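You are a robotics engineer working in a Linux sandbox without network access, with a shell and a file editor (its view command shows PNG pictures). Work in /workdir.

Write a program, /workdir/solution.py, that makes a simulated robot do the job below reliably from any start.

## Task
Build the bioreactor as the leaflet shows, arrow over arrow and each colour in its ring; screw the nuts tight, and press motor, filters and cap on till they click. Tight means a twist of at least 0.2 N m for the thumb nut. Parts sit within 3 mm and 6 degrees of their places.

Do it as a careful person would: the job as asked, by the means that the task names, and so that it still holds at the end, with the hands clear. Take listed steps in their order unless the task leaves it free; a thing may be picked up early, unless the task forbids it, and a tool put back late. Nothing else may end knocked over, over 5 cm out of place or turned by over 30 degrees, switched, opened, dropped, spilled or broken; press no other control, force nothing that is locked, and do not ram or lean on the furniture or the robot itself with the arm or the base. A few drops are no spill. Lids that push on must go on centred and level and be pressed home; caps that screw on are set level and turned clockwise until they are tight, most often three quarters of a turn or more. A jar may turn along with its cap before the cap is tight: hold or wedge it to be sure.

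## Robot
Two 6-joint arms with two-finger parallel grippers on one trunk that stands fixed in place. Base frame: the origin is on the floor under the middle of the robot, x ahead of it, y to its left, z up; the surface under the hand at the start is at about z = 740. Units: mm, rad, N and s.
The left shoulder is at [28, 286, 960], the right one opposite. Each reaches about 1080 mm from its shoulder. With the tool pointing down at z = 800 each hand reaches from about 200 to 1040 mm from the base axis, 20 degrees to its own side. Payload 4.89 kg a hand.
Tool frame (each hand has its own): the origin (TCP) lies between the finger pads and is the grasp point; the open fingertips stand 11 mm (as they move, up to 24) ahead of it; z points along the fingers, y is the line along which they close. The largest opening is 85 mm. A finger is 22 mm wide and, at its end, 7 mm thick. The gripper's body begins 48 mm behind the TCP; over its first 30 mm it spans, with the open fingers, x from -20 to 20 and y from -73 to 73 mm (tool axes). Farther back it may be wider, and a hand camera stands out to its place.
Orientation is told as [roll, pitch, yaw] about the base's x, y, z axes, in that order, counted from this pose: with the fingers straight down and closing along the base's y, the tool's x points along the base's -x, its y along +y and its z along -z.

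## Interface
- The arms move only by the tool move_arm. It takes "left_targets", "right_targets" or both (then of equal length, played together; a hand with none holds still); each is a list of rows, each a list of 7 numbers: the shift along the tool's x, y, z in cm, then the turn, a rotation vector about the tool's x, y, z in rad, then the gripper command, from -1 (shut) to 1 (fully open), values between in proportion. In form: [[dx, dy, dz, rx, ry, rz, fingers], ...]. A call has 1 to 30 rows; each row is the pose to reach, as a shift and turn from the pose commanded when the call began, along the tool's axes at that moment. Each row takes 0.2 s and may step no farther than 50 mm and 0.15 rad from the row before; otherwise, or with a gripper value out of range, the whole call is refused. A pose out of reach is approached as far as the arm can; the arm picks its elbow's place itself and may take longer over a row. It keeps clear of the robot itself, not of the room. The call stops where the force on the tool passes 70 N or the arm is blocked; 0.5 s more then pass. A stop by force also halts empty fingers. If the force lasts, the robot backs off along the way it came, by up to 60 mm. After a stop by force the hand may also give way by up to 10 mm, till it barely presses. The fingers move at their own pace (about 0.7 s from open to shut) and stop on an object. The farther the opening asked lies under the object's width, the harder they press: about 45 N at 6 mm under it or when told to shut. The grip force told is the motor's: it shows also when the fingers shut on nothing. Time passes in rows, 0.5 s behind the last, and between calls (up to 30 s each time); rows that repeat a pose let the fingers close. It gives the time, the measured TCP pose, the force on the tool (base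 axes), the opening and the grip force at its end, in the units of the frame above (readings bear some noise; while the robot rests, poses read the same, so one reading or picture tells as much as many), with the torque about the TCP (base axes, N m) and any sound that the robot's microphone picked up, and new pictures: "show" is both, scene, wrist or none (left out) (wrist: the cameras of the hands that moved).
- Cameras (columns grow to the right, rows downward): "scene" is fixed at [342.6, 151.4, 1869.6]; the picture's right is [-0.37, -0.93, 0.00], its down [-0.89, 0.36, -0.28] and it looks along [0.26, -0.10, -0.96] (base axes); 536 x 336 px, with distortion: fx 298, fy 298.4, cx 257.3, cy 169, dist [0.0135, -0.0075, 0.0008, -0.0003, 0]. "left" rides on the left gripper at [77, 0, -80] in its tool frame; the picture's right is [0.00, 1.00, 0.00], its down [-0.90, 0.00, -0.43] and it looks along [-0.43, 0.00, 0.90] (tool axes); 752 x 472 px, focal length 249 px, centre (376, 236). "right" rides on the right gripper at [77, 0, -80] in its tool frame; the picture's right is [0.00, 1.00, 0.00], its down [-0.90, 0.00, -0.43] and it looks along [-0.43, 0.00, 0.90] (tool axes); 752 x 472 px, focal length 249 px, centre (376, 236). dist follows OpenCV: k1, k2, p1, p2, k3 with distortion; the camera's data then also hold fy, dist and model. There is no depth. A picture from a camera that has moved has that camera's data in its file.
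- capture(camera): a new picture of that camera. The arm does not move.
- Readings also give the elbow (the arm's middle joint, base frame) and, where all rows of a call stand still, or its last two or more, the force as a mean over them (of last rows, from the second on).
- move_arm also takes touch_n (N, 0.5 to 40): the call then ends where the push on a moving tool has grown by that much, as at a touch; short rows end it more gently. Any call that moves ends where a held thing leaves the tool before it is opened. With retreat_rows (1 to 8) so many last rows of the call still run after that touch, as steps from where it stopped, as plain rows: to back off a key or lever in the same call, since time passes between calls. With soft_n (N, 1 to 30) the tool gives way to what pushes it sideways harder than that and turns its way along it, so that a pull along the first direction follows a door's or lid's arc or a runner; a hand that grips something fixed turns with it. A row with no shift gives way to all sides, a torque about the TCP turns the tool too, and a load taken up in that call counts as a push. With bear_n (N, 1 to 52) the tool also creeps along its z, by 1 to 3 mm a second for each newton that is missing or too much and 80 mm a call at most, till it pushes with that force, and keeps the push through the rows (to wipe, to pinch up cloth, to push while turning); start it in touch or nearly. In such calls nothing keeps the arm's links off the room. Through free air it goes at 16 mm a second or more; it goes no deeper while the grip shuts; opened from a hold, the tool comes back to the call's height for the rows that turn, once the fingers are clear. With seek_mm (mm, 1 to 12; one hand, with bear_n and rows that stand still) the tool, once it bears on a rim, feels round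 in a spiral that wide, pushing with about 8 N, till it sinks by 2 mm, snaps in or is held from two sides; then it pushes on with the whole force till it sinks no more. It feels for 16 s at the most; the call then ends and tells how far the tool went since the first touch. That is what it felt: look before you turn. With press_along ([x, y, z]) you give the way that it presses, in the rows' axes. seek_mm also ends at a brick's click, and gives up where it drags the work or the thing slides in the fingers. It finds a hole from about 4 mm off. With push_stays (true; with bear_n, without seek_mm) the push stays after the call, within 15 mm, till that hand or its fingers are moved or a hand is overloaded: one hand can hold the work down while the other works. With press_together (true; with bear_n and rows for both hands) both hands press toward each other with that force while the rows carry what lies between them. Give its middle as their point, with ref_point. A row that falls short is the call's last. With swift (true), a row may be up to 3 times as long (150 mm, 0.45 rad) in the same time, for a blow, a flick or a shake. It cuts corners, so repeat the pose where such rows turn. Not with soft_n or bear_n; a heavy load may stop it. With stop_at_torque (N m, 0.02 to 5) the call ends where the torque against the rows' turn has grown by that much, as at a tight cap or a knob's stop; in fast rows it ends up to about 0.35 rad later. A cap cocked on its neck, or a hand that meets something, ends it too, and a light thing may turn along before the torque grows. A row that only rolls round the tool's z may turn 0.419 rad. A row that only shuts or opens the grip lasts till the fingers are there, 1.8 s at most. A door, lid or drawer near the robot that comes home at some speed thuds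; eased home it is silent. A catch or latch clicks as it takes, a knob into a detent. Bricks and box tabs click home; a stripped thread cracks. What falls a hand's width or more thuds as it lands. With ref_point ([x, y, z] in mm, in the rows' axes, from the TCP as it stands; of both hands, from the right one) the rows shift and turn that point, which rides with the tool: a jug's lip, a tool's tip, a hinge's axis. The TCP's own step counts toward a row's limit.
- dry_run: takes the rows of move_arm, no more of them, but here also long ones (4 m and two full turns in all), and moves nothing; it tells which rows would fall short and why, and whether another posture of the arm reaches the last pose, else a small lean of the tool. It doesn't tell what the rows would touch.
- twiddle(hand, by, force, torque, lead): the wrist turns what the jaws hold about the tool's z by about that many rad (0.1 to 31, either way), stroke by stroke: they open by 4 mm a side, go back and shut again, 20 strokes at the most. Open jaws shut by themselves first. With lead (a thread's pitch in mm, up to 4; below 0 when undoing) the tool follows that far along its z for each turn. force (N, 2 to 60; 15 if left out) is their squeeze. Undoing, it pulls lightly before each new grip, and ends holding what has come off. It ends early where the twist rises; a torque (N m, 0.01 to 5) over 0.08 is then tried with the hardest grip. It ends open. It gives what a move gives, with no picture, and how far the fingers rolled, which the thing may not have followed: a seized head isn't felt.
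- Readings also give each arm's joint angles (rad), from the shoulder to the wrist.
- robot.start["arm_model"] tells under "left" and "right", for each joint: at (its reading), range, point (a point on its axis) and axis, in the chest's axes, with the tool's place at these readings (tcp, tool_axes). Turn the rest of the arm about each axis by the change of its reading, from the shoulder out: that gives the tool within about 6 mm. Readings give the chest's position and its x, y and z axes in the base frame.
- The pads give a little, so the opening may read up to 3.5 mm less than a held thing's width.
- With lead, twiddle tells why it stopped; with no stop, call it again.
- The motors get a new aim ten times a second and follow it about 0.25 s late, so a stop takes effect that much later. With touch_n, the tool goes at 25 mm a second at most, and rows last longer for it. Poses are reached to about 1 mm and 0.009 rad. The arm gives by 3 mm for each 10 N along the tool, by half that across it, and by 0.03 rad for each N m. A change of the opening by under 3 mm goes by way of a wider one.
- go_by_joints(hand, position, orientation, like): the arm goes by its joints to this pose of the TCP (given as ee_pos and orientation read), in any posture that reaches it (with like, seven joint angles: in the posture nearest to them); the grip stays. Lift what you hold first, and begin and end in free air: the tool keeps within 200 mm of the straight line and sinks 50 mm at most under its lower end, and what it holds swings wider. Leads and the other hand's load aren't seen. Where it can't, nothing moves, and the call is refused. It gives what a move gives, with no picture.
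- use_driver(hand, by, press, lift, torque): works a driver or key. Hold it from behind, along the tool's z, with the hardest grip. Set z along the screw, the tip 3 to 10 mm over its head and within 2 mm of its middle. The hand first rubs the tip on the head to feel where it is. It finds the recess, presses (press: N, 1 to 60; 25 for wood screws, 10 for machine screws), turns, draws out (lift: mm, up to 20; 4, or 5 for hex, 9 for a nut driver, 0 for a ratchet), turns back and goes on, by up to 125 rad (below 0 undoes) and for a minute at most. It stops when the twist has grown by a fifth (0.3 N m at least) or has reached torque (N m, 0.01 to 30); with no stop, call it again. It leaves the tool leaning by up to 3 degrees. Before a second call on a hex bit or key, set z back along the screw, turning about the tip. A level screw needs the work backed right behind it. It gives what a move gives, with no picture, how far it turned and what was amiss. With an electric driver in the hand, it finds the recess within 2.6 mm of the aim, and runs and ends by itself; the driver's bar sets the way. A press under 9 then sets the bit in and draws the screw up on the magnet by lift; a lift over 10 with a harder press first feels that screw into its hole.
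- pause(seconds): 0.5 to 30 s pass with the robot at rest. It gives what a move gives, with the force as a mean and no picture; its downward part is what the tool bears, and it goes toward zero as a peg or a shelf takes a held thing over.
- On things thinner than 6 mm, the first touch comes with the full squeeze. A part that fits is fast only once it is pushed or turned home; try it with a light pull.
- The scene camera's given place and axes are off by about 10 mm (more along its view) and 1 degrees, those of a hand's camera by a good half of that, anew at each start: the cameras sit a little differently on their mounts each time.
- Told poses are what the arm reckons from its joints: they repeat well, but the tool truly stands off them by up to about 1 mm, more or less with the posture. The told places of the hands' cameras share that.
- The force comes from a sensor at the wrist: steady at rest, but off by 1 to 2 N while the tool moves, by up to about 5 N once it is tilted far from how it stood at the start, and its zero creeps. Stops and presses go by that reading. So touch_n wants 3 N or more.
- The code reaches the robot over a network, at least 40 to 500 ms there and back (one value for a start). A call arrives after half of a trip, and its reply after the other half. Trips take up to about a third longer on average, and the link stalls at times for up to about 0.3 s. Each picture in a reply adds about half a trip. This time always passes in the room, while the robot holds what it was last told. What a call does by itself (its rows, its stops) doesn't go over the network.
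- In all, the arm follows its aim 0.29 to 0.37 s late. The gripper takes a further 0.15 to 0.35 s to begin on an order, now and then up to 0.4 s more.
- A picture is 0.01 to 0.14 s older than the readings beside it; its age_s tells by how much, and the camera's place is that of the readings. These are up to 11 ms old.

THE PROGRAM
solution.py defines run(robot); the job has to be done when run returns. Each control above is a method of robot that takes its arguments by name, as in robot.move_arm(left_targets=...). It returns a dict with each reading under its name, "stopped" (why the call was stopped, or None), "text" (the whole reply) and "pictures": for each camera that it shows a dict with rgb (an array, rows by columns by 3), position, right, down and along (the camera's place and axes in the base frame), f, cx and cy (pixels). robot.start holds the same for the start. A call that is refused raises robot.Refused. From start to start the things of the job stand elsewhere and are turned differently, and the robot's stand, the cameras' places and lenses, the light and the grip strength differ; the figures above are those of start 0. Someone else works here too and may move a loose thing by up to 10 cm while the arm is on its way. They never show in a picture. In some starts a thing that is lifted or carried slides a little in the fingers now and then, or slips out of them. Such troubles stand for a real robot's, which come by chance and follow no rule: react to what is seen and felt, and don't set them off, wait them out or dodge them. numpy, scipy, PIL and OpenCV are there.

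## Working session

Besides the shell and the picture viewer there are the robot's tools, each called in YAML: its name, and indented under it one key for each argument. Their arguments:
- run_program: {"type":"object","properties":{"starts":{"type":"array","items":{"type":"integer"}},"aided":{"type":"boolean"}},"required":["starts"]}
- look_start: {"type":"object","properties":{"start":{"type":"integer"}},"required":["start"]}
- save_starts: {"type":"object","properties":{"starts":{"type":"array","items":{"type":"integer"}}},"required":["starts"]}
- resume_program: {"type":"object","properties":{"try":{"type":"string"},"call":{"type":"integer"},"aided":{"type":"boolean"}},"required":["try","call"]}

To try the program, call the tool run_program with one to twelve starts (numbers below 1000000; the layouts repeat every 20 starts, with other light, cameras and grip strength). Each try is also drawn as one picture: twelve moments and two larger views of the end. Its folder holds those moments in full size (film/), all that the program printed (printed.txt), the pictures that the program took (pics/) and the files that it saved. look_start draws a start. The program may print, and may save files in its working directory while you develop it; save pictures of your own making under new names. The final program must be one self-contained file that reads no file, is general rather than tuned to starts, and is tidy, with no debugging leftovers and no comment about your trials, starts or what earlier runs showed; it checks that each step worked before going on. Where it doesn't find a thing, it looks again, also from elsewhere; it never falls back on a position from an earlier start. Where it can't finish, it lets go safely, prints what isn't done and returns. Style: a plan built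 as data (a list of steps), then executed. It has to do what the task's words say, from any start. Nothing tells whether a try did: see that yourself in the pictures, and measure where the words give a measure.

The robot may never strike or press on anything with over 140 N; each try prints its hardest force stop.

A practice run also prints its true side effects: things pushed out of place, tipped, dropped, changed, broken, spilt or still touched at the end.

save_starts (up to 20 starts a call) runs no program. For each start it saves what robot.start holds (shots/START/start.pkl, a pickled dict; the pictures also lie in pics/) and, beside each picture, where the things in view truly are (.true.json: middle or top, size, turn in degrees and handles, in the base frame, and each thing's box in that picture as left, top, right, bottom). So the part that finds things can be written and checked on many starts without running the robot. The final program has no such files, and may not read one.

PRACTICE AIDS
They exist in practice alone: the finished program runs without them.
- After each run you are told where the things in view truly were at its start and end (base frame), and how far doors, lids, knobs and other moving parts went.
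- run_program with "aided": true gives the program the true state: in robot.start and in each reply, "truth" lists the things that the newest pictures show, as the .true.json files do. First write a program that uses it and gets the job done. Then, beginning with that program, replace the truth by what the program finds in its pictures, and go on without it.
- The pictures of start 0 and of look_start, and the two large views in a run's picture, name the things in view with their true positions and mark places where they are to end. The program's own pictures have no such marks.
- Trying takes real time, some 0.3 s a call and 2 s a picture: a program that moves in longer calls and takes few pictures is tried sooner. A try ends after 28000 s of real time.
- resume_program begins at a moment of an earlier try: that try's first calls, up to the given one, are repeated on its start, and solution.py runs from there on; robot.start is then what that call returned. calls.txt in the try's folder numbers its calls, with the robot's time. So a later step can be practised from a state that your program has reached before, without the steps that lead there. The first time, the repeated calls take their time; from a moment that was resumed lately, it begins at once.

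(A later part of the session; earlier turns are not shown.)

```bash
cd /workdir; cat src/g_plan.py
```

```text
# ----------------------------------------------------------------------------- the plan

class Grip(namedtuple("Grip", "z width depth side roll flats", defaults=(0.0, 0.0, 36))):
    """Where a part is held: the height, the width there, how far below that the fingertips end, the offset from the
    part's axis, how far the fingers lean in toward that axis, and in how many directions they may close."""

    @property
    def span(self):
        """The opening at which the fingers just pass the part on their way straight down."""
        return self.width + 2 * self.depth * np.sin(self.roll)


Step = namedtuple("Step", "action part base seat entry grip", defaults=(None,) * 4)
NUT_GRIP = Grip(10.5, 27, 6)


def port_step(part, grip):
    depth = seat_depth(part)
    return Step("set", part, "head plate", (*PORTS[RACKED[part]], 12 - depth), depth, grip)


# A step: what is done; the part; what it sits on, and where in that thing's frame; how far above its seat it
# begins to engage; where it is gripped.
PLAN = [
    *[Step("set", f"{c} bottle", "stand", (*RINGS[c], DECK), 14, Grip(66, 24.5, 5.5)) for c in ("yellow", "green", "blue")],
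    Step("set", "vessel", "stand", (0, 0, DECK), 18, Grip(87.4, 11.5, 30, side=56.6, roll=0.25)),
    Step("set", "gasket", "vessel", (0, 0, 81), 9, Grip(10.5, 15, 4, side=54.5)),
    Step("set", "head plate", "stand", (0, 0, 117), 20, Grip(19, 43, 5.5, flats=12)),
    *[Step(action, nut, "head plate", (*xy, 14), 6, NUT_GRIP) for nut, xy in zip(NUTS, STUDS) for action in ("set", "screw")],
    Step("tighten", "nuts", grip=NUT_GRIP),
    Step("set", "stirrer", "head plate", (0, 0, -72), 97, Grip(110, 30, 7.5)),
    port_step("temperature probe", Grip(101, 16, 8)),
    port_step("oxygen probe", Grip(101, 16, 8)),
    port_step("acidity probe", Grip(101, 16, 8)),
    port_step("sampling pipe", Grip(84, 16, 7)),
    port_step("sparger", Grip(96, 16, 7)),
    port_step("condenser", Grip(55, 20, 8)),
    Step("click", "motor", "stirrer", (0, 0, 118), 10, Grip(37, 32, 9)),
    Step("click", "cap", "sampling pipe", (0, 0, 91), 10, Grip(17.5, 15, 3.5)),
    Step("click", "air filter", "sparger", (0, 0, 103), 10, Grip(24.5, 6, 2.5)),
    Step("click", "exhaust filter", "condenser", (0, 0, 64), 10, Grip(24.5, 6, 2.5)),
]
STEPS = {step.part: step for step in PLAN if step.action in ("set", "click")}
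STEEPEST = dict(set=60, click=24, relay=180)  # degrees between the fingers and the part's axis

# Tool poses (x, y, z, yaw in degrees) from which the whole table is seen.
SURVEY = dict(left=[(760, 420, 1060, -20), (770, 170, 1060, -90), (520, 150, 1040, 0), (600, 300, 1040, 90), (520, 480, 1040, 10)],
              right=[(520, -170, 1040, 0), (780, -190, 1060, 80), (850, -380, 1030, 150), (790, -430, 1040, 0),
                     (620, -280, 1040, -90), (520, -480, 1040, -15)])


# ----------------------------------------------------------------------------- choosing grasps and ways

PICK_MARGIN, STROKE_MARGIN, RELEASE_MARGIN = 12.0, 8.0, 6.0
FLIGHT = TABLE + 140
ALIKE = np.array([[0.7, 0.7, 0.7, z] for z in (60, 60, 200, 1)])  # how much two tool poses may differ and count as one
GROUNDS = ("rack", "stand", "strip", "head plate")
Transfer = namedtuple("Transfer", "cost hand grasp pick place")
PITCHES = sorted([6, 18, *range(-180, 181, 12)], key=abs)
SPINS = [turn(z=a) for a in np.radians(np.arange(0, 360, 10))]


def raised(pose, by):
    return shift(z=by) @ pose


def grasp_pose(grip, pitch, side=1):
    """The tool in the part's frame; a pitched finger's foremost corner stays where a straight one's tip would be."""
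    rise = np.sign(np.cos(pitch)) * (grip.depth * (abs(np.cos(pitch)) - 1) + 11 * abs(np.sin(pitch)))
    attitude = turn(x=-side * grip.roll) @ turn(y=-pitch) @ DOWN
    return shift(0, side * grip.side, grip.z + rise) @ attitude @ shift(z=grip.depth - fingertip(grip.width))


def off_ground(tool, grip, bodies):
    """The tool pose, raised as far as keeps the fingertips off the table and off what else a part may lie on."""
    tips = [(x, side * (grip.width / 2 + y), fingertip(grip.width)) for x in (-11, 11) for y in (1, 12) for side in (1, -1)]
    lifts = np.arange(0, 24, 0.5)
    points = (carry(tool, tips) + lifts[:, None, None] * UP).reshape(-1, 3)
    gaps = np.min([points[:, 2] - TABLE] + [body.gap(points) for body in bodies if body.name in GROUNDS], 0)
    return raised(tool, lifts[np.argmax(gaps.reshape(len(lifts), -1).min(1) > 1.5)])


def purchase(body, grip, grasp):
    """How many mm of the part's flank lie between the pads; 0 where the fingers would run into the part."""
    own = body.at(np.eye(4))
    line = np.outer(np.arange(0.5, body.high[2]), UP) + [0, np.sign(grasp[1, 3]) * grip.side, 0]
    x, _, z = carry(inverse(grasp), line).T
    line = line[(abs(x) < 11) & (z < fingertip(grip.width) - 1.5 * abs(grasp[0, 2]))]
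    flank, bulge = (np.min([own.gap(line + [0, side * (grip.width / 2 + out), 0]) for side in (1, -1)], 0) < 0.3
                    for out in (-1, 1.5))
    skin = carry(grasp, hand_skin(round(grip.width + 6)))
    skin = skin[np.all((skin > own.low - 1) & (skin < own.high + 1), 1)]
    return 0 if bulge.any() or np.any(own.gap(skin) < 0.5) else flank.sum()


def clamped(held, grip, grasp):
    """A part's pose in the tool frame, once the pads have centred it and squared it up."""
    centre, axis = carry(held, [0, np.sign(grasp[1, 3]) * grip.side, grip.z]), held[:3, 2]
    squared = unit(axis * [1, 0, 1] + [0, grasp[2, 1], 0])
    return shift(centre[0], 0, centre[2]) @ turn(*np.cross(axis, squared)) @ shift(*-centre) @ held


def lift_height(body):
    return 15 + seat_depth(body.name) if body.name in RACKED and lean(body.pose) < 0.7 else 25


def downward(tool):
    return tool[2, 2] < -0.45


def stance_cost(hand, tool, width, lift, bodies):
    """How awkward it is to come down to a tool pose, and to rise from it by lift; infinite where it can't be done."""
    if not downward(tool):
        return np.inf
    postures = [hand.posture(raised(tool, z)) for z in (0, lift)]
    spare = min(p.spare for p in postures)
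    if spare < 4:
        return np.inf
    gaps = hand.gaps(tool, width, bodies)
    for z in (15, 40) if gaps.min() > 0.5 else ():
        gaps = np.minimum(gaps, hand.gaps(raised(tool, z), width, bodies))
    if gaps.min() <= 0.5:
        return np.inf
    mishaps = sum(np.linalg.norm((tool - other) / ALIKE) < 1 for other in hand.mishaps)
    if mishaps > 3:
        return np.inf
    cost = 12 * np.exp(-gaps / 4).sum() + 4 * np.exp(-spare / 25) + 0.25 * abs(postures[0].roll) + 10 * (1 + tool[2, 2])
    return cost + 6 * max(mishaps - 1, 0)


def grasp_choices(body, grip, pitch, bodies):
    """Grasps of this pitch, each with the poses that the part may be taken to have, as it is round or not."""
    for side in (1, -1) if grip.side else (1,):
        grasp = grasp_pose(grip, pitch, side)
        if not body.round:
            yield from ((turn(z=2 * np.pi * (k + 0.5) / grip.flats) @ grasp, [body.pose]) for k in range(grip.flats))
        elif lean(body.pose) < 0.1:
            yield grasp, [body.pose @ spin for spin in SPINS]
        else:
            level = body.pose @ turn(z=np.arctan2(body.pose[2, 1], body.pose[2, 0]))
            for start in (level @ spin for spin in SPINS[::2]):
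                if downward(start @ grasp) and abs(start[2, 1]) < 0.35:
                    deeper = [shift(z=-z * np.sign(np.cos(pitch))) @ grasp for z in (0, 4, 8, 12)]
                    cleared = [inverse(start) @ off_ground(start @ tool, grip, bodies) for tool in deeper]
                    yield max(cleared, key=lambda tool: min(purchase(body, grip, tool), 9)), [start]


def plan_transfer(hands, body, goal, step, bodies):
    """The best way for one hand to take a part and bring it to a goal pose, or None."""
    grip, best = step.grip, Transfer(np.inf, *[None] * 4)
    goals = [goal @ spin for spin in SPINS if abs((goal @ spin)[2, 1]) < 0.1] if body.round else [goal]
    for pitch in np.radians([p for p in PITCHES if abs(p) <= STEEPEST[step.action]]):
        surcharge = 6 * abs(pitch) + (pitch != 0) + 2 * (pitch < 0)
        ends = [end for end in goals if downward(end @ grasp_pose(grip, pitch))]
        if best.cost < 2 * surcharge + 4 or not ends:
            continue
        for (grasp, starts), hand in product(grasp_choices(body, grip, pitch, bodies), hands):
            cost, pick = min(((stance_cost(hand, start @ grasp, grip.span + PICK_MARGIN, lift_height(body), bodies)
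                               + 40 * abs((start @ grasp)[2, 1] - grasp[2, 1]), start @ grasp) for start in starts), key=first)
            hold = purchase(body, grip, grasp) if np.isfinite(cost) else 0
            if hold > 2 and cost + surcharge + 20 / hold < best.cost:
                more, place = min(((stance_cost(hand, end @ grasp, grip.span + RELEASE_MARGIN, step.entry + 25, bodies), end @ grasp)
                                   for end in ends), key=first)
                best = min(best, Transfer(cost + more + surcharge + 20 / hold, hand, grasp, pick, place), key=first)
    return best if best.hand else None


def plan_stance(hands, nut, grip, bodies):
    """The hand and the grasp that turn a nut best, upright if they can, and the tool pose in the middle of its stroke."""
    ways = []
    for pitch in np.radians([0, 12, 18, 24]):
        grasp = grasp_pose(grip, pitch)
        for hand in hands:
            costs = [stance_cost(hand, nut @ spin @ grasp, grip.width + STROKE_MARGIN, 20, bodies) for spin in SPINS]
            costs = np.max([np.roll(costs, k) for k in range(-4, 5)], 0)
            tool = nut @ SPINS[costs.argmin()] @ grasp
            ways.append(Transfer(costs.min() + 30 * pitch, hand, grasp, tool, tool))
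    return min((w for w in ways if np.isfinite(w.cost)), key=first, default=None)


def spare_grips(step):
    """Grips all along a slim part, for when it has only to be moved; on its thickest stretches first."""
    if max(solid.r for solid in SHAPES[step.part]) > 30:
        return [step.grip]
    solids = sorted((s for s in SHAPES[step.part] if s.colour and s.r > 2.9 and s.z1 - s.z0 > 5), key=lambda s: -s.r)
    return [Grip(z, 2 * s.r, 6) for s in solids for z in np.linspace(s.z1, s.z0, int((s.z1 - s.z0) / 16) + 3)[1:-1]]


def plan_relay(hands, body, goal, step, stands, places, bodies):
    """A way to set a part down from where it can go on: upright in one of the stands, or else on its side in the open."""
    def ways(start, rest):
        for grip in spare_grips(step):
            relay = step._replace(action="relay", entry=lift_height(body.at(rest)) - 15, grip=grip)
            way = plan_transfer(hands, start, rest, relay, bodies)
            if way:
                yield relay, way

    stands = [pose for pose in stands if plan_transfer(hands, body.at(pose), goal, step, bodies)]
    for rest in stands:
        for found in ways(body, rest):
            return found
    tilt = lean(body.pose) if lean(body.pose) < 2 else max(lean(body.pose) - np.pi / 2, 1.2)
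    side = turn(y=tilt) @ shift(z=-body.high[2] / 2)
    side = raised(side, -carry(side, part_skin(body.name))[:, 2].min())
    for rest in (place @ turn(z=yaw) @ side for place in places for yaw in np.radians([180, 120, -120, 60, -60, 0])):
        onward = body.at(rest)
        if plan_transfer(hands, onward, goal, step, bodies) or any(any(ways(onward, pose)) for pose in stands[:1]):
            for found in ways(body, rest):
                return found
    raise Trouble(f"no hand can bring the {step.part} to its place")


def within_reach(hand, tool):
    """The tool pose, drawn in toward the shoulder as far as it takes to reach it."""
    inward = unit((hand.shoulder - tool[:3, 3]) * [1, 1, 0])
    for _ in range(40):
        if hand.posture(tool).spare > 3:
            break
        tool = shift(*(5 * inward)) @ tool
    return tool


def plan_route(hand, goal, bodies):
    """Two poses by way of which the hand gets to the goal: up, across as low as is safe, and down."""
    start, width = hand.pose, max(hand.width, hand.opening)
    skin = hand_skin(round(width))
    if hand.load:
        skin = np.vstack([skin, carry(hand.load.pose, part_skin(hand.load.name))])
    low = max(start[2, 3], goal[2, 3])
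    if np.linalg.norm((goal - start)[:2, 3]) > 60:
        low = max(low, *(FLIGHT - (skin @ tool[2, :3]).min() for tool in (start, goal)))
    routes = []
    for z in low + np.arange(0, 260, 20):
        corners = [start, *(within_reach(hand, raised(tool, z - tool[2, 3])) for tool in (start, goal)), goal]
        margin = np.inf
        for leg in (1, 0, 2):
            between, length, angle = hand.glide(*corners[leg:leg + 2])
            for share in np.linspace(0, 1, int(length / 20 + angle / 0.15) + 2) if margin > -30 else ():
                tool = between(share)
                wanted = 20 if leg == 1 else min(3, np.linalg.norm((tool - corners[3 * (leg // 2)])[:2, 3]) - 3)
                margin = min(margin, hand.gaps(tool, width, bodies, hand.load).min() - wanted)
        routes.append((margin, corners[1:3]))
        if margin >= 0:
            break
    margin, corners = max(routes, key=first)
    if margin < -16:
        raise Trouble("there is no clear way")
    return corners
```

```bash
cd /workdir; sed -n 1,260p src/h_build.py
```

```text
# ----------------------------------------------------------------------------- building

SURE = 0.45
ATTEMPTS = 8
TIGHT = 0.3
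NUT_SINK = 2.0  # how far the fingers hold a nut below where it first stands on its stud
BULKY = ("stand", "rack", "leaflet", "head plate")
TUMBLERS = [name for name in STEPS if name != "vessel"]

# How far a fit may shift and turn a body along each axis.
NEAR = np.array([2, 2, 0.01, 1e-5, 1e-5, 0.02])
CLOSE = np.array([3, 3, 0.01, 1e-5, 1e-5, 0.03])

# How a part may sit in the fingers: as gripped, slid down, or swung as well. For each, by how much it has to fit the
# picture better to be believed, the fit's freedom, and the slides and swings from which the fit begins.
HOLDS = [(0.0, np.array([0.15, 0.3, 0.15, 0.002, 0.002, 0.03]), (0,), (0,)),
         (0.06, np.array([0.15, 0.3, 3, 0.01, 0.002, 0.02]), (0, 3, 6, 9, 12), (0,)),
         (0.3, np.array([0.15, 0.3, 3, 0.02, 0.1, 0.02]), (0, 3, 6, 9, 12), (0, -0.1, 0.1))]


def note(*words):
    print(*words)


class Builder:
    """Carries out the plan, step by step, and checks each step."""

    def __init__(self, robot):
        self.hands = [Hand(robot, "right"), Hand(robot, "left")]
        self.scene = Scene()
        self.built, self.origin = ["stand"], None

    # ---- getting about

    def park(self, hand):
        if np.linalg.norm((hand.pose - hand.parking)[:3, 3]) > 30:
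            hand.opening = OPEN
            self.go(hand, hand.parking)

    def travel(self, hand, goal, **options):
        """Brings the hand to a pose by a clear way, with the other hand parked."""
        self.park(next(other for other in self.hands if other is not hand))
        self.go(hand, goal, **options)

    def go(self, hand, goal, **options):
        hand.goal = goal
        for _ in range(2):
            obstacles = self.scene.but(hand.load.name) if hand.load else self.scene.but()
            stop = hand.move(*plan_route(hand, goal, obstacles), goal, **options)
            off = inverse(goal) @ hand.pose
            if stop:
                raise Trouble(f"the {hand.name} arm was stopped on its way: {stop}")
            if np.linalg.norm(off[:3, 3]) < 8 and np.linalg.norm(rotvec(off)) < 0.06:
                return
        raise Trouble(f"the {hand.name} arm fell short")

    # ---- looking

    def tour(self, variant=0):
        """Views of the whole table; each variant sees it from other places."""
        views = []
        for hand in self.hands:
            hand.opening = OPEN
            for x, y, z, yaw in SURVEY[hand.name]:
                goal = tool_pose((x + 35 * variant, y - 40 * hand.side * variant, z), np.radians(yaw - 25 * variant))
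                self.travel(hand, within_reach(hand, goal), show="wrist")
                views.append(hand.view())
        return views

    def calibrate(self, views):
        """Finds how both cameras sit on the hands, from the fingers and from things that both of them see."""
        for hand in self.hands:
            prepare_camera([view for view in views if view.camera is hand.camera])
        mosaic = Mosaic(views)
        landmarks = [self.scene.find_standing(name, mosaic) for name in ("stand", "rack", "head plate", "gasket", "blue bottle")]
        landmarks = [body for trust, body in landmarks if trust > 0.3]
        fit(landmarks, views, landmarks, reaches=(6, 4, 3, 2, 1.5), calibrate=True)

    def survey(self):
        """Finds everything on the table, anew or for the first time; looks again from elsewhere for what is missing."""
        scene, views = self.scene, [hand.view() for hand in self.hands]
        stand = scene.bodies.get("stand")
        for variant in range(3):
            views += self.tour(variant)
            if variant == 0 and stand is None:
                self.calibrate(views)
            elif variant == 0:
                self.confirm(views)
            self.locate([name for name in SHAPES if name not in scene.bodies], views)
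            for name in TUMBLERS:
                if name not in scene.bodies:
                    self.search(name, views)
            self.sort_filters(views)
            if all(name in scene.bodies for name in SHAPES if name != "strip"):
                break
        if "stand" not in scene.bodies:
            if stand:
                scene.bodies["stand"] = stand
            raise Trouble("the stand is nowhere to be seen")
        if stand:
            self.move_assembly(scene["stand"].pose @ inverse(stand.pose), but="stand")
        else:
            scene.spread = np.percentile([body.place for body in scene.but("leaflet")], [0, 100], 0)

    def confirm(self, views):
        """Keeps the loose things that the views show where they were, and forgets the others."""
        scene = self.scene
        for body in scene.but(*self.built[1:]):
            freedom = FREE / 4 if lean(body.pose) > 0.1 else NEAR
            trust, found = scene.best(body.name, [body.pose], views, freedom, slack=np.inf)
            note("confirm", body.name, round(trust, 2), found and (found.place - body.place).round(1))
            del scene.bodies[body.name]
            if trust > SURE:
                scene.add(found, views)

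    def locate(self, names, views):
        """Looks for these things in their seats, in the rack, and standing anywhere on the table."""
        scene, plain, masked = self.scene, Mosaic(views), None
        for name in names:
            found = [(0.0, None)]
            if name in STEPS and STEPS[name].base in self.built:
                seats = [raised(self.goal(STEPS[name]), z) for z in np.arange(-6, STEPS[name].entry + 4, 6)[:6]]
                found.append(scene.best(name, seats, views, FREE / 8, enough=1, slack=np.inf))
            if name in RACKED and "rack" in scene.bodies:
                trust, body = scene.best(name, [self.rack_hole(name)], views, NEAR, slack=np.inf)
                found.append((trust + 0.15, body))
            elif name in BULKY:
                found.append(scene.find_standing(name, plain))
            elif name in MARKS:
                masked = masked or Mosaic(views, [body for body in scene.but(name) if body.name in BULKY])
                trust, body = scene.find_standing(name, masked)
                found.append((trust - 0.1 * (name in TUMBLERS), body))
            trust, body = max(found, key=first)
            note("locate", name, [round(t, 2) for t, _ in found[1:]], body and body.place.round(1), body and round(np.degrees(lean(body.pose))))
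            if trust > SURE:
                scene.add(body, views)

    def inspect(self, point):
        """Close views of a place from all round."""
        hand, views = max(self.hands, key=lambda h: h.side * point[1]), []
        hand.opening = OPEN
        for yaw in hand.posture(tool_pose(point)).bearing + np.radians([-135, -45, 45, 135]):
            tool = within_reach(hand, tool_pose(point + 75 * UP, yaw))
            while hand.gaps(tool, OPEN, self.scene.but()).min() < 15 and tool[2, 3] < TABLE + 400:
                tool = within_reach(hand, raised(tool, 15))
            self.travel(hand, tool, show="wrist")
            views.append(hand.view())
        return views

    def search(self, name, views):
        """Looks closely at the likeliest places for a part that has fallen, however it lies."""
        scene = self.scene
        if name == "head plate":
            found = [scene.find_standing(name, Mosaic(views), range(0, 150, 12))]
        else:
            found = [scene.find_fallen(name, seed, views) for seed in scene.seeds(name, views)]
        for trust, body in sorted(found, key=first, reverse=True)[:2]:
            note("search", name, round(trust, 2), body and body.place.round(1), body and round(np.degrees(lean(body.pose))))
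            if trust > 0.3:
                close = self.inspect(body.middle)
                again = [scene.best(name, [body.pose], close, FREE / 2)]
                if body.round:
                    again = [scene.find_fallen(name, carry(body.pose, heart(name)), close), (again[0][0] - 0.08, again[0][1])]
                trust, body = max(again, key=first)
                note("  close", [round(t, 2) for t, _ in again], body and body.place.round(1), body and round(np.degrees(lean(body.pose))))
                if trust > SURE:
                    return scene.add(body, close)

    def sort_filters(self, views):
        """The two filters are alike but for their rims: the greener one is the air filter."""
        scene, names = self.scene, ("air filter", "exhaust filter")
        if all(name in scene.bodies and name not in self.built for name in names):
            green = [colour_support(scene[names[0]].at(scene[name].pose), views, scene.but(name), ["green"]) for name in names]
            if green[1] > green[0]:
                first_pose, second_pose = (scene[name].pose for name in names)
                scene[names[0]].pose, scene[names[1]].pose = second_pose, first_pose
                scene.witnesses.update(zip(names, [scene.witnesses[name] for name in names[::-1]]))

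    def goal(self, step):
        return self.scene[step.base].pose @ shift(*step.seat)

    def rack_hole(self, name):
        return self.scene["rack"].pose @ shift(*RACK_HOLES[RACKED[name]], RACK_TOP - seat_depth(name))

    def move_assembly(self, change, but=None):
        for name in self.built:
            if name != but:
                self.scene[name].pose = change @ self.scene[name].pose

    def refit(self, body, view, freedom):
        """The body as a close view shows it, and how far that is to be trusted; a view that hides it tells nothing against it."""
        body, others = body.at(body.pose), self.scene.but(body.name)
        tilted = lean(body.pose) > 0.1
        views = [view] + (self.scene.witnesses.get(body.name, []) if tilted else [])
        fit([body], views, others, FREE / 4 if tilted else freedom, (5, 3, 2, 1.5))
        trust, count = edge_support(body, [view], others)
        note("  refit", body.name, round(trust, 2), count, (body.place - self.scene[body.name].place).round(2), round(heading(body.pose) - heading(self.scene[body.name].pose), 4))
        return body, trust if count > 12 else 1.0

    def track(self, base, view):
        """Follows the whole assembly as a close view shows it, and then the thing that the next part sits on."""
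        scene = self.scene
        anchor = "head plate" if "head plate" in self.built else "stand"
        body, trust = self.refit(scene[anchor], view, CLOSE)
        if trust < 0.3:
            raise Trouble(f"the {anchor} is not where it was")
        self.move_assembly(body.pose @ inverse(scene[anchor].pose))
        if base != anchor:
            scene.bodies[base] = self.refit(scene[base], view, NEAR / 2)[0]

    # ---- taking a part

    def pick(self, step, way):
        hand, grip, scene = way.hand, step.grip, self.scene
        body = scene[step.part].at(way.pick @ inverse(way.grasp))
        hand.opening = grip.span + PICK_MARGIN
        top = carry(body.pose, part_skin(body.name))[:, 2].max()
        above = top - carry(way.pick, [0, 0, fingertip(grip.width)])[2] + 12
        self.travel(hand, within_reach(hand, raised(way.pick, above + 20)), show="wrist")
        for heights in ((above, 0), (0,)):
            body, trust = self.refit(body, hand.view(), CLOSE)
            if trust < 0.28:
                raise Trouble(f"the {body.name} is not where it was")
            tool = off_ground(body.pose @ way.grasp, grip, scene.but(body.name))
            if np.linalg.norm((tool - hand.pose)[:3, 3]) > 1.2:
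                if hand.move(*[raised(tool, z) for z in heights], step=5, touch_n=5, show="wrist" if heights[0] else "none"):
                    if lean(body.pose) < 0.1 or hand.pose[2, 3] > tool[2, 3] + 2.5:
                        raise Trouble(f"the fingers met something at the {body.name}")
                    hand.move(raised(hand.pose, 2))
                    break
        self.origin, held = (grip, body.pose), inverse(hand.pose) @ body.pose
        hand.grip(0)
        if abs(hand.width - grip.width) > 4:
            raise Trouble(f"the fingers missed the {body.name}")
        hand.load, hand.load_width = body.at(clamped(held, grip, way.grasp)), hand.width
        hand.move(raised(hand.pose, lift_height(body)), step=12)

    # ---- putting it in its place

    def look_at_load(self, hand, grip, view):
        """Corrects the pose of the part between the fingers to the one that fits a view best."""
        tool, body = hand.pose, hand.load.at(hand.pose @ hand.load.pose)
        pivot = tool_pose(carry(tool, [0, 0, fingertip(grip.width) - grip.depth]), np.arctan2(-tool[0, 1], tool[1, 1]))
        others, fits = self.scene.but(body.name), []
        for handicap, freedom, slides, swings in HOLDS:
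            for slide, swing in product(slides, swings):
                slid = body.at(pivot @ shift(z=slide) @ turn(y=swing) @ inverse(pivot) @ body.pose)
                loose = [3 * abs(tool[2, 0]) * (handicap > 0), 0, 0, 0, 0, 0]
                fit([slid], [view], others, freedom + loose, (5, 3, 2, 1.5), pivot)
                fits.append((edge_support(slid, [view], others)[0] - handicap, slid.pose))
        note("  in hand", *[f"| {s:.2f} {(inverse(tool) @ (p - body.pose))[:3, 3].round(1)} {(1000 * rotvec(inverse(tool) @ p @ inverse(body.pose) @ tool)).round()}" for s, p in (fits[0], max(fits[1:6], key=first), max(fits[6:], key=first))])
        body.pose = max(fits, key=first)[1]
        self.scene.bodies[body.name], hand.load = body, body.at(inverse(tool) @ body.pose)

    def aim(self, hand, step, seat):
        """From a view of the held part over its seat, the tool pose that seats it."""
        view = hand.view()
        self.look_at_load(hand, step.grip, view)
        self.track(step.base, view)
        return self.scene[step.base].pose @ seat @ inverse(hand.load.pose)
```

```bash
cd /workdir; sed -n 261,520p src/h_build.py; cat mk.py; cat lg; ls runs | tail -30
```

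```text
    def lower(self, hand, tool, entry, beyond=5):
        """Lowers the tool until it touches, setting it right again just before the entry; gives its height over the seat."""
        heights = [hand.pose[2, 3] - tool[2, 3]]
        while heights[-1] > -beyond:
            careful = heights[-1] < 8 or entry - 4 < heights[-1] < entry + 8
            heights.append(heights[-1] - (1.2 if careful else 4))
        heights = np.array(heights[1:])
        for leg in np.split(heights, [np.sum(heights > entry + 4), np.sum(heights > entry + 1.5)]):
            if hand.move(*[raised(tool, z) for z in leg], step=6, touch_n=5):
                break
        note("  lowered", (hand.pose - tool)[:3, 3].round(2), rotvec(hand.pose @ inverse(tool)).round(3))
        return hand.pose[2, 3] - tool[2, 3]

    def insert(self, hand, step, seat):
        """Lowers the held part into its seat; where it lands on a rim, feels for the way in, and looks again."""
        tool = self.scene[step.base].pose @ seat @ inverse(hand.load.pose)
        self.travel(hand, raised(tool, step.entry + 16), show="wrist")
        hand.heard, slack = "", 5 if step.action == "click" else 2.5
        for attempt in range(3):
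            tool = self.aim(hand, step, seat)
            hand.move(raised(tool, step.entry + 7), step=5, show="wrist")
            tool = self.aim(hand, step, seat)
            left = self.lower(hand, tool, step.entry)
            if left > slack and not hand.clicked:
                if hand.load.round:
                    hand.press(8, seek_mm=3 + attempt)
                else:
                    hand.wiggle(2.5, 1.3 + 0.5 * attempt)
                    hand.wiggle(6, 0.7)
                left = hand.pose[2, 3] - tool[2, 3]
                note("  sought", (hand.pose - tool)[:3, 3].round(2))
            if left < slack or hand.clicked:
                return
            hand.move(raised(hand.pose, step.entry + 16 - left), step=8, show="wrist")
        raise Trouble(f"the {step.part} does not go in")

    def click(self, hand, step):
        for force in (8, 14, 20, 26):
            if not hand.clicked:
                hand.press(force, rows=5)
        if not hand.clicked:
            raise Trouble(f"the {step.part} did not click")

    def release(self, hand, grip):
        """Opens the fingers a little, if they hold anything, and lifts them clear."""
        hand.load = None
        if hand.width > hand.opening + 1:
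            hand.grip(hand.width + grip.span - grip.width + RELEASE_MARGIN)
        hand.move(within_reach(hand, raised(hand.pose, 55)), step=15, show="wrist")

    def put_down(self, hand, grip, pose):
        """Sets the held part down in a pose on the table or in the rack."""
        body = hand.load.at(pose)
        lift = lift_height(body)
        self.travel(hand, raised(pose @ inverse(hand.load.pose), lift + 5), show="wrist")
        self.look_at_load(hand, grip, hand.view())
        tool = pose @ inverse(hand.load.pose)
        hand.move(raised(tool, lift - 5), step=5)
        if self.lower(hand, tool, lift - 15, beyond=15) > 20 and body.name in RACKED:
            hand.press(8, seek_mm=4)
        self.scene[body.name].pose = hand.pose @ hand.load.pose

    # ---- the nuts

    def approach(self, step):
        """Puts the open fingers around a nut that stands on its stud."""
        others = self.scene.but(step.part)
        way = plan_stance(self.hands, self.goal(step) @ shift(z=-NUT_SINK), step.grip, others)
        if way is None:
            raise Trouble(f"no hand can reach the {step.part}")
        note("stance", step.part, way.hand.name, round(way.cost, 1), "pitch", round(np.degrees(lean(way.grasp @ DOWN))))
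        hand, stance = way.hand, inverse(self.scene[step.base].pose) @ way.place
        hand.opening = step.grip.width + STROKE_MARGIN
        self.travel(hand, raised(self.scene[step.base].pose @ stance, 22), show="wrist")
        self.track(step.base, hand.view())
        if hand.move(self.scene[step.base].pose @ stance, step=5, touch_n=5):
            raise Trouble(f"the fingers met something at the {step.part}")
        return way

    def wind(self, way, step, angle, opening, pace, torque, **options):
        """Turns a nut clockwise by an angle, stroke by stroke. Gives how far it went, and whether the torque ended it.

        Two strokes that end under strain end it too: the nut then holds all that the fingers can give.
        """
        hand, others, wide = way.hand, self.scene.but(step.part), step.grip.width + STROKE_MARGIN
        centre = self.goal(step)[:3, 3] - NUT_SINK * UP
        longest = 1.8 if lean(way.grasp @ DOWN) > 0.05 else 6.0

        def stance(swing=0.0):
            return shift(*centre) @ turn(z=heading(hand.pose @ inverse(way.grasp)) - swing) @ way.grasp

        def room(sense):
            for swing in np.arange(0.1, longest + 0.15, 0.1):
                tool = stance(sense * swing)
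                if hand.posture(tool).spare < 6 or hand.gaps(tool, wide, others).min() < 1.5:
                    break
            return swing - 0.1

        turned, strained = 0.0, 0
        while turned < angle - 0.1:
            wanted = min(angle - turned, 29 * pace)
            if room(1) < min(wanted, 2.5):
                if hand.width < wide - 2:
                    hand.grip(wide)
                hand.twist(-min(room(-1), angle - turned - room(1) + 0.2), 0.4, centre, (stance() - hand.pose)[2, 3])
            for _ in range(2):
                if hand.width > wide - 2 and np.linalg.norm((stance() - hand.pose)[:2, 3]) > 1:
                    hand.move(stance())
            if room(1) < 0.2:
                raise Trouble(f"there is no room to turn the {step.part}")
            if hand.opening != opening:
                hand.grip(opening)
            if abs(hand.width - step.grip.width) > 2 or hand.reading("grip_force") < 2:
                raise Trouble(f"the fingers missed the {step.part}")
            roll, growth = hand.posture(hand.pose).roll, np.clip(torque - hand.reading("torque")[2], 0.1, torque + 0.03)
            stop = hand.twist(min(room(1), wanted), pace, centre, stop_at_torque=float(growth), **options)
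            if hand.reading("torque")[2] > 0.67 * torque:
                strained += 1
            else:
                turned += max(roll - hand.posture(hand.pose).roll, 0.1)
            if "torque" in (stop or "") or strained == 2:
                return turned, True
            if stop and "left the tool" not in stop:
                raise Trouble(f"turning the {step.part} was stopped: {stop}")
        return turned, False

    def screw(self, step):
        """Starts a nut on its thread and runs it down, lightly held, to just over the plate."""
        way, light = self.approach(step), step.grip.width - 3.1
        turned = self.wind(way, step, 8, light, 0.4, 0.14, bear_n=3)[0]
        turned += self.wind(way, step, 34 - turned, light, 0.4, 0.14)[0]
        note("  run down", turned)
        self.release(way.hand, step.grip)
        self.scene[step.part].pose = self.goal(step) @ shift(z=-step.entry)

    def draw_up(self, step):
        """Tightens one nut with the hardest grip. Gives how far it turned."""
        way = self.approach(step)
        turned, tight = self.wind(way, step, 50, 0, 0.12, TIGHT, bear_n=3)
        note("  tightened", step.part, turned, tight)
        self.release(way.hand, step.grip)
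        if not tight:
            raise Trouble(f"the {step.part} does not get tight")
        return turned

    def tighten(self):
        """Draws the nuts up in turn, until none of them gives much any more."""
        firm = 0
        for name in 4 * NUTS[::-1]:
            firm = firm + 1 if self.draw_up(STEPS[name]) < 0.6 else 1
            if firm == len(NUTS):
                return

    # ---- the steps

    def seated(self, step):
        """Whether a part that needs no click lies in its place already."""
        offset = inverse(self.goal(step)) @ self.scene[step.part].pose
        keyed = self.scene[step.part].round or abs(heading(offset)) < 0.1
        return step.action != "click" and keyed and lean(offset) < 0.1 and np.hypot(*offset[:2, 3]) < 2.5 and offset[2, 3] < 2.5

    def relay(self, step):
        """Sets a part that lies badly down in a handier way."""
        scene, places = self.scene, self.scene.open_places(step.part)
        stands = [self.rack_hole(step.part)] if step.part in RACKED else places
        relay, way = plan_relay(self.hands, scene[step.part], self.goal(step), step, stands, places, scene.but(step.part))
        note("relay", step.part, way.hand.name, round(way.cost, 1), "pitch", round(np.degrees(lean(way.grasp @ DOWN))), relay.grip, (way.place @ inverse(way.grasp))[:3, 2:].T.round(2).tolist())
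        self.pick(relay, way)
        self.put_down(way.hand, relay.grip, way.place @ inverse(way.grasp))
        self.release(way.hand, relay.grip)

    def check(self, step, seat, view):
        """Makes sure, in a view from just above, that the part has stayed in its seat."""
        scene = self.scene
        self.track(step.base, view)
        scene[step.part].pose = scene[step.base].pose @ seat
        body, trust = self.refit(scene[step.part], view, NEAR)
        if trust < 0.3 or np.linalg.norm(body.place - scene[step.part].place) > 3.5:
            raise Trouble(f"the {step.part} is not in its place")
        scene.bodies[step.part] = body

    def mount(self, step):
        scene = self.scene
        way = plan_transfer(self.hands, scene[step.part], self.goal(step), step, scene.but(step.part))
        if way is None:
            self.relay(step)
            raise Trouble(f"the {step.part} had to be set down first")
        note("step", step.part, way.hand.name, round(way.cost, 1), "pitch", round(np.degrees(lean(way.grasp @ DOWN))))
        seat = inverse(scene[step.base].pose) @ way.place @ inverse(way.grasp)
        self.pick(step, way)
        self.insert(way.hand, step, seat)
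        if step.action == "click":
            self.click(way.hand, step)
        self.release(way.hand, step.grip)
        scene[step.part].pose = scene[step.base].pose @ seat
        if step.action != "click":
            self.check(step, seat, way.hand.view())

    def do(self, step):
        if step.action == "tighten":
            return self.tighten()
        if step.action == "screw":
            return self.screw(step)
        if step.part not in self.scene.bodies:
            raise Trouble(f"the {step.part} is nowhere to be seen")
        if not self.seated(step):
            self.mount(step)
        self.built.append(step.part)

    def let_go(self, hand, grip):
        """Puts what the hand still holds back where it was taken, or else straight down, and lifts the hand clear."""
        try:
            if hand.load:
                self.put_down(hand, *self.origin)
        except Trouble as trouble:
            print("While letting go:", trouble)
            if hand.load:
                height = carry(hand.pose @ hand.load.pose, part_skin(hand.load.name))[:, 2].min() - TABLE
                hand.load = None
                hand.move(raised(hand.pose, -height), step=4, touch_n=5)
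        if hand.pose[2, 3] < TABLE + 280 or hand.opening == 0:
            self.release(hand, grip)

    def attempt(self, step):
        """Does a step; after any trouble lets go, looks at everything anew and tries again, in time in another way."""
        for hand in self.hands:
            hand.mishaps = []
        for attempt in range(ATTEMPTS):
            try:
                if attempt or not self.scene.bodies:
                    self.survey()
                self.do(step)
                return True
            except Trouble as trouble:
                print(f"{step.part}: {trouble}")
                for hand in self.hands:
                    hand.mishaps = hand.mishaps[-3:] + [hand.goal]
                    self.let_go(hand, step.grip)
                if step.part not in self.built:
                    self.scene.bodies.pop(step.part, None)
        return False


def run(robot):
    builder, steps = Builder(robot), list(PLAN)
    try:
        while steps and builder.attempt(steps[0]):
            steps.pop(0)
        for hand in builder.hands:
            builder.park(hand)
    except Trouble as trouble:
        print(trouble)
    print("Not done: " + ", ".join(f"{step.action} {step.part}" for step in steps) if steps else "The bioreactor is built.")
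"""mk.py [until[N]=PART] [skip[N]=a,b] [drop[N]=a@0.3,b] [wall=S] [resume=RUN:CALL] [extra=file]  -> development solution.py"""
import sys,glob,pickle,base64,numpy as np
a=dict(x.split('=',1) for x in sys.argv[1:])
s=''.join(open(f).read() for f in sorted(glob.glob('/workdir/src/*.py')))
state=None; n0=0
if 'resume' in a:
    run,n=a['resume'].split(':'); n0=int(n)
    st=pickle.load(open(f'/workdir/runs/{run}/state_{int(a.get("state",n0)):04d}.pkl','rb'))
    s0=pickle.load(open('/workdir/shots/0/start.pkl','rb'))
    def plain(x):
        if isinstance(x,np.ndarray): return x.tolist()
        if isinstance(x,dict): return {k:plain(v) for k,v in x.items()}
        if isinstance(x,(list,tuple)): return [plain(v) for v in x]
        return x
    st['start']={'arm_model':s0['arm_model'],'chest position':s0['chest position'],'pictures':{c:{k:v for k,v in p.items() if k!='rgb'} for c,p in s0['pictures'].items()}}
    state=base64.b64encode(pickle.dumps(plain(st))).decode()
key=lambda n: tuple(round(v) for v in pickle.load(open(f'/workdir/shots/{n}/start.pkl','rb'))['left_ee_pos'][:2]) if n else None
tab=lambda w,f: {key(k[len(w):]):f(v) for k,v in a.items() if k.startswith(w)}
s+=f"\n_SKIP={tab('skip',lambda v:v.split(','))}\n_DROP={tab('drop',lambda v:v.split(','))}\n_UNTILS={tab('until',str)}\n_WALL={int(a.get('wall',4500))}\n_GOON={'goon' in a}\nATTEMPTS={a.get('attempts','ATTEMPTS')}\n"
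if 'extra' in a: s+='\n'+open(a['extra']).read()
s+=f"\n_STATE={state!r}\n_N0={n0}\n_UNTIL={a.get('until')!r}\n_RESURVEY={'resurvey' in a or (state is not None and st['part']=='survey')}\n"+open('/workdir/devlog.py').read()
open('/workdir/solution.py','w').write(s)
compile(s,'solution.py','exec')
#!/bin/bash
# lg RUN [from-pattern]  : compact log
python3 - "$@" <<'PY'
import sys,re
L=open(f'/workdir/runs/{sys.argv[1]}/calls.log').read().split('\n')
a=sys.argv[2] if len(sys.argv)>2 else ''; b=sys.argv[3] if len(sys.argv)>3 else None
i=next((k for k,l in enumerate(L) if a in l),0); j=next((k for k,l in enumerate(L) if k>i and b and b in l),len(L))
for l in L[i:j]:
    if 'w=85.' in l and 'STOP' not in l: continue
    if '>> confirm' in l and float(re.search(r' (\d\.\d+) ',l).group(1))>0.45: continue
    l=l.replace('stopped in row ','').replace('the force on the tool changed by as much as was asked','touch').replace('show=wrist ','P ').replace('np.float64','')
    l=re.sub(r'\((left|right) hand\): ','',l); l=re.sub(r'press_along=\[[^]]*\] ','',l); l=re.sub(r' +',' ',l)
    l=re.sub(r'T=\[[^,]*,[^,]*,([^]]*)\]',r'Tz=\1',l)
    l=re.sub(r" n=\d+ \[[^]]*\]","",l) if "-v" not in sys.argv else l
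    l=re.sub(r" ?,? ?.stops so far[^\]]*","",l)
    print(l[:230])
PY
014_start3
014_start4
015_start11
015_start12
015_start16
015_start4
016_start12
016_start13
016_start3
016_start4
017_start28
017_start31
017_start34
017_start35
017_start36
017_start37
017_start38
017_start39
018_start20
018_start21
018_start22
018_start25
018_start26
018_start27
018_start29
018_start30
018_start32
018_start33
018_start34
018_start39
```

```bash
cd /workdir; ./lg 018_start30 "step head plate" "step nut 1" | head -120
```

```text
 >> step head plate left 4.0 pitch 0
#116 r -> t=431.6 p=[442.4,-560.8,1061.9] o=[-0.003,0.007,-0.166] F=[0.0,0.2,0.2] Tz=0.03 w=84.8 g=0.1
#117 l P -> t=437.0 p=[827.1,283.2,819.3] o=[0.002,0.003,0.304] F=[0.1,0.6,1.2] Tz=0.01 w=55.2 g=0.1
 >> refit head plate 0.61 840 [ 0.31 0.16 -0. ] 0.0048
#118 l P touch_n=5 -> t=440.2 p=[826.5,282.1,776.6] o=[0.002,0.003,0.312] F=[0.1,0.5,0.9] Tz=0.02 w=55.2 g=0.1
 >> refit head plate 0.5 795 [ 0.17 -0.34 -0. ] 0.0057
#119 l -> t=443.0 p=[826.5,282.1,776.8] o=[0.0,0.003,0.311] F=[1.1,0.6,1.0] Tz=0.02 w=42.4 g=34.3
#120 l -> t=444.6 p=[826.6,282.8,801.4] o=[0.0,0.002,0.312] F=[0.1,1.0,-3.9] Tz=-0.01 w=42.4 g=34.3
#121 l P -> t=450.0 p=[815.6,-8.5,929.9] o=[0.007,-0.004,-1.302] F=[0.2,0.5,-3.0] Tz=0.01 w=42.4 g=35.2
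 >> in hand | 0.53 [-0. -0.1 0.1] [ 0. -0. 1.] | 0.60 [-0.4 -0.1 1.5] [-1. 1. 3.] | 0.36 [-0.4 -0.1 1.5] [-1. 2. 3.]
 >> refit stand 0.56 227 [-2.48 -0.11 -0. ] -0.0254
#122 l P -> t=453.2 p=[813.5,-6.9,921.9] o=[-0.002,0.012,-1.33] F=[0.5,0.9,-2.9] Tz=0.02 w=42.4 g=34.8
 >> in hand | 0.70 [-0.1 -0. 0.1] [-0. 0. -0.] | 0.64 [-0.2 -0. 0.1] [-1. 0. -0.] | 0.40 [-0.1 -0. 0.1] [-2. 2. -1.]
 >> refit stand 0.55 249 [-1.64 0.61 0. ] -0.0103
#123 l touch_n=5 -> t=456.5 p=[812.4,-7.0,919.7] o=[-0.005,0.0,-1.339] F=[0.6,0.5,-3.1] Tz=0.01 w=42.4 g=34.3
#124 l touch_n=5 -> t=457.9 p=[811.8,-6.9,917.2] o=[-0.005,0.0,-1.339] F=[0.4,0.6,-2.9] Tz=0.02 w=42.4 g=34.9
#125 l touch_n=5 -> t=459.9 p=[811.7,-6.8,914.2] o=[0.0,0.003,-1.339] F=[0.5,0.8,-1.9] Tz=-0.01 w=42.4 g=34.9 STOP=6 touch
 >> lowered [-0.09 -0. 19.02] [ 0.001 -0.001 0. ]
#126 l bear_n=2.5 -> t=467.0 p=[811.5,-6.5,914.2] o=[0.0,0.003,-1.34] F=[0.5,1.0,-2.3] Tz=0.0 w=42.4 g=35.2
#127 l bear_n=6 -> t=474.1 p=[810.6,-6.7,914.0] o=[0.002,0.003,-1.342] F=[0.7,1.9,0.3] Tz=0.04 w=42.4 g=35.1
 >> sought [-1.19 0.1 18.82]
#128 l P -> t=475.7 p=[811.2,-6.4,929.2] o=[0.002,0.002,-1.342] F=[0.4,0.9,-3.9] Tz=-0.01 w=42.4 g=34.6
 >> in hand | 0.68 [-0. -0.1 -0. ] [ 0. 0. -0.] | 0.62 [-0. -0. -0.] [ 1. 0. -0.] | 0.38 [-0. -0. -0.] [ 1. 0. -0.]
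 >> refit stand 0.54 222 [ 0.57 -0.1 0. ] 0.0043
#129 l P -> t=478.9 p=[812.1,-6.9,922.7] o=[0.002,0.002,-1.334] F=[0.0,0.8,-3.0] Tz=0.01 w=42.4 g=34.8
 >> in hand | 0.69 [ 0. -0. -0.] [-0. 0. -0.] | 0.63 [ 0. -0. -0.] [-0. 0. -0.] | 0.39 [ 0. -0. -0.] [-0. 1. -0.]
 >> refit stand 0.54 232 [ 0.03 -0.01 -0. ] -0.0015
#130 l touch_n=5 -> t=481.7 p=[812.2,-6.8,920.0] o=[0.002,0.002,-1.334] F=[0.3,0.7,-2.9] Tz=0.01 w=42.4 g=34.5
#131 l touch_n=5 -> t=483.9 p=[812.9,-7.0,918.8] o=[-0.003,-0.002,-1.342] F=[1.6,0.5,-2.6] Tz=-0.07 w=42.4 g=34.6 STOP=3 touch
 >> lowered [ 0.48 -0.15 23.64] [-0.004 0.001 -0.005]
#132 l bear_n=2.5 -> t=490.9 p=[812.8,-7.1,918.9] o=[-0.002,0.0,-1.337] F=[0.4,0.7,-2.8] Tz=-0.01 w=42.4 g=34.6
#133 l bear_n=6 -> t=498.0 p=[813.2,-6.8,918.8] o=[-0.004,0.002,-1.337] F=[1.8,1.6,1.8] Tz=-0.11 w=42.4 g=35.0
 >> sought [ 0.78 0.05 23.64]
#134 l P -> t=499.5 p=[812.9,-6.9,929.0] o=[-0.003,0.0,-1.339] F=[0.4,0.6,-3.7] Tz=-0.01 w=42.4 g=34.6
 >> in hand | 0.28 [0.1 0. 0.1] [ 0. 0. -3.] | 0.62 [ 0.1 -0.1 5.1] [ 2. -1. 1.] | 0.37 [-0. -0.1 5.1] [ 3. -6. 1.]
 >> refit stand 0.54 234 [-0.06 0.02 0. ] 0.0006
#135 l P -> t=501.9 p=[813.3,-7.0,927.6] o=[-0.003,0.0,-1.339] F=[0.3,0.6,-3.4] Tz=0.0 w=42.4 g=34.9
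 >> in hand | 0.69 [ 0. -0. -0.] [-0. -1. -0.] | 0.63 [ 0. -0. -0.] [ 0. -1. -0.] | 0.39 [-0. -0. -0.] [ 0. -5. -0.]
 >> refit stand 0.53 224 [ 0.23 -0.14 0. ] -0.0002
#136 l touch_n=5 -> t=504.6 p=[811.8,-6.7,925.4] o=[0.004,0.005,-1.33] F=[1.0,0.7,-3.6] Tz=0.01 w=42.4 g=34.8
#137 l touch_n=5 -> t=506.0 p=[813.0,-7.6,922.3] o=[0.003,0.005,-1.338] F=[0.4,1.2,-3.0] Tz=0.0 w=42.4 g=34.5
#138 l touch_n=5 -> t=508.3 p=[812.2,-7.3,918.9] o=[0.002,0.005,-1.338] F=[0.4,1.3,-0.3] Tz=-0.06 w=42.4 g=35.2 STOP=7 touch
 >> lowered [-0.39 -0.17 18.63] [ 0.002 -0. -0.002]
#139 l bear_n=2.5 -> t=515.3 p=[811.9,-7.7,919.0] o=[0.002,0.004,-1.335] F=[0.5,0.8,-2.7] Tz=0.01 w=42.4 g=34.5
#140 l bear_n=6 -> t=522.4 p=[812.5,-7.1,918.9] o=[0.0,0.005,-1.333] F=[1.8,1.0,1.0] Tz=-0.08 w=42.4 g=34.6
 >> sought [-0.09 0.03 18.63]
#141 l P -> t=524.0 p=[812.8,-7.3,934.6] o=[0.0,0.005,-1.33] F=[0.6,0.8,-3.8] Tz=-0.01 w=42.4 g=34.3
 >> PRINT head plate: the head plate does not go in
#142 l P -> t=529.6 p=[827.6,282.4,813.3] o=[-0.004,0.003,0.309] F=[0.4,1.0,-3.0] Tz=0.01 w=42.4 g=34.6
 >> in hand | 0.66 [-0. 0.1 -0. ] [ 0. -1. -2.] | 0.60 [-0. 0.1 -0. ] [ 0. -1. -2.] | 0.36 [-0.1 0.1 -0. ] [ 0. -6. -2.]
#143 l -> t=532.3 p=[824.9,282.1,803.0] o=[0.005,0.007,0.309] F=[0.6,0.8,-2.8] Tz=0.0 w=42.4 g=34.2
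#144 l touch_n=5 -> t=533.8 p=[826.1,282.3,797.3] o=[0.005,0.007,0.318] F=[0.5,0.6,-3.1] Tz=0.01 w=42.4 g=35.4
#145 l touch_n=5 -> t=535.2 p=[826.4,282.5,795.8] o=[-0.004,0.003,0.318] F=[0.6,0.5,-2.9] Tz=0.01 w=42.4 g=35.0
#146 l touch_n=5 -> t=539.1 p=[826.6,282.8,781.9] o=[0.002,0.006,0.309] F=[0.5,0.7,-1.9] Tz=-0.02 w=42.4 g=34.8 STOP=15 touch
 >> lowered [ 0.61 0.44 -1.33] [ 0. 0.001 -0.004]
#147 l -> t=541.2 p=[826.7,282.8,781.9] o=[0.001,0.007,0.309] F=[0.1,0.7,1.1] Tz=0.01 w=48.4 g=0.0
#148 l P -> t=543.5 p=[825.8,281.9,836.6] o=[0.002,0.005,0.309] F=[0.4,0.6,0.5] Tz=-0.03 w=48.4 g=0.2
 >> STATE 148 survey cpu 71 wall 816
#149 r P -> t=544.9 p=[442.5,-560.6,1062.0] o=[-0.003,0.007,-0.167] F=[0.0,0.5,0.0] Tz=0.02 w=84.8 g=0.1
#151 r P -> t=553.9 p=[520.0,-169.9,1040.1] o=[-0.003,0.002,0.0] F=[-0.3,-0.2,0.6] Tz=0.02 w=84.8 g=0.1
#152 r P -> t=558.0 p=[779.8,-189.8,1059.8] o=[0.004,-0.004,1.396] F=[-0.2,0.1,0.2] Tz=0.02 w=84.8 g=0.1
#153 r P -> t=561.8 p=[850.1,-380.2,1030.9] o=[-0.003,0.002,2.618] F=[-0.4,-0.1,0.2] Tz=0.03 w=84.8 g=0.0
#154 r P -> t=567.8 p=[790.5,-430.2,1040.1] o=[-0.007,-0.001,0.004] F=[-0.1,0.2,0.0] Tz=0.02 w=84.8 g=0.1
#155 r P -> t=572.2 p=[620.8,-279.3,1040.5] o=[0.002,0.0,-1.573] F=[0.1,0.0,0.6] Tz=0.03 w=84.8 g=0.2
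#156 r P -> t=576.1 p=[519.2,-480.1,1039.8] o=[0.003,0.007,-0.269] F=[0.0,0.1,-0.2] Tz=0.01 w=84.8 g=0.0
#157 r -> t=578.8 p=[439.9,-560.0,1059.2] o=[0.003,-0.003,-0.161] F=[-0.3,0.1,0.0] Tz=0.02 w=84.8 g=0.0
 >> confirm sampling pipe 0.44 [ 0. -0.2 0. ]
 >> confirm condenser 0.39 [-0. -0.1 0. ]
 >> confirm sparger 0.41 [ 0.2 -0.2 -0. ]
 >> locate head plate [(0.11), (0.67)] [826.7 282.8 740. ] 0
 >> locate condenser [(0.54)] [ 879.8 -407. 832. ] 0
 >> locate sampling pipe [(0.58)] [ 880.6 -462.3 776. ] 0
 >> locate sparger [(0.56)] [ 833.5 -463.2 764. ] 0
 >> STATE 162 head plate cpu 79 wall 885
 >> step head plate left 4.1 pitch 0
#163 l P -> t=610.0 p=[826.0,281.6,819.0] o=[0.007,0.002,0.296] F=[0.2,0.7,1.2] Tz=0.02 w=55.2 g=0.1
 >> refit head plate 0.61 835 [ 0. -0.17 -0. ] 0.0013
#164 l P touch_n=5 -> t=613.1 p=[826.3,283.0,776.3] o=[-0.002,-0.002,0.314] F=[0.6,0.7,1.5] Tz=0.02 w=55.2 g=0.1
 >> refit head plate 0.5 795 [ 0.08 -0.1 -0. ] 0.0034
#165 l -> t=616.0 p=[826.2,282.8,776.3] o=[-0.002,-0.002,0.314] F=[-0.1,0.7,1.2] Tz=-0.03 w=42.4 g=34.6
#166 l -> t=617.6 p=[826.0,283.0,801.3] o=[-0.002,-0.002,0.314] F=[0.1,0.4,-3.4] Tz=-0.02 w=42.4 g=34.8
#167 l P -> t=623.2 p=[816.2,-8.3,929.6] o=[0.002,-0.007,-1.302] F=[0.7,0.7,-3.0] Tz=0.0 w=42.4 g=34.2
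 >> in hand | 0.54 [-0.1 -0.1 0.1] [0. 0. 3.] | 0.59 [-0.5 -0. 1.3] [-2. 0. 3.] | 0.35 [-0.5 -0. 1.3] [-2. -1. 3.]
 >> refit stand 0.64 226 [ 0.58 -0.7 0. ] 0.0046
#168 l P -> t=626.0 p=[817.1,-9.1,922.1] o=[-0.004,-0.001,-1.302] F=[0.0,0.6,-3.0] Tz=0.0 w=42.4 g=35.3
 >> in hand | 0.66 [-0.1 -0. 0.1] [-1. 0. 0.] | 0.61 [-0.1 -0. 0.1] [-2. 0. -0.] | 0.37 [-0.1 -0. 0.1] [-2. 1. -0.]
 >> refit stand 0.62 256 [-0.58 -0.68 0. ] -0.0019
#169 l touch_n=5 -> t=629.2 p=[816.3,-8.8,919.2] o=[-0.004,0.002,-1.293] F=[0.1,0.2,-3.0] Tz=0.0 w=42.4 g=34.7
#170 l touch_n=5 -> t=630.7 p=[815.5,-9.6,917.7] o=[-0.004,0.002,-1.293] F=[0.4,0.7,-3.2] Tz=0.01 w=42.4 g=34.3
#171 l touch_n=5 -> t=635.1 p=[817.0,-9.1,894.3] o=[-0.002,-0.005,-1.302] F=[0.9,0.7,-0.3] Tz=0.0 w=42.4 g=34.5 STOP=18 touch
 >> lowered [ 0.73 0.24 -0.32] [-0.003 -0.001 -0.005]
#172 l -> t=636.8 p=[817.0,-9.1,894.4] o=[-0.002,-0.007,-1.302] F=[0.2,0.9,1.2] Tz=0.0 w=48.0 g=0.0
#173 l P -> t=639.1 p=[816.9,-9.3,949.2] o=[-0.002,-0.007,-1.302] F=[0.2,0.6,0.5] Tz=-0.01 w=48.4 g=0.1
 >> refit stand 0.69 273 [ 0.03 0.33 -0. ] -0.0004
 >> refit head plate 0.7 748 [ 0.65 -0.37 -0. ] -0.0025
 >> STATE 173 nut 1 cpu 83 wall 945
```

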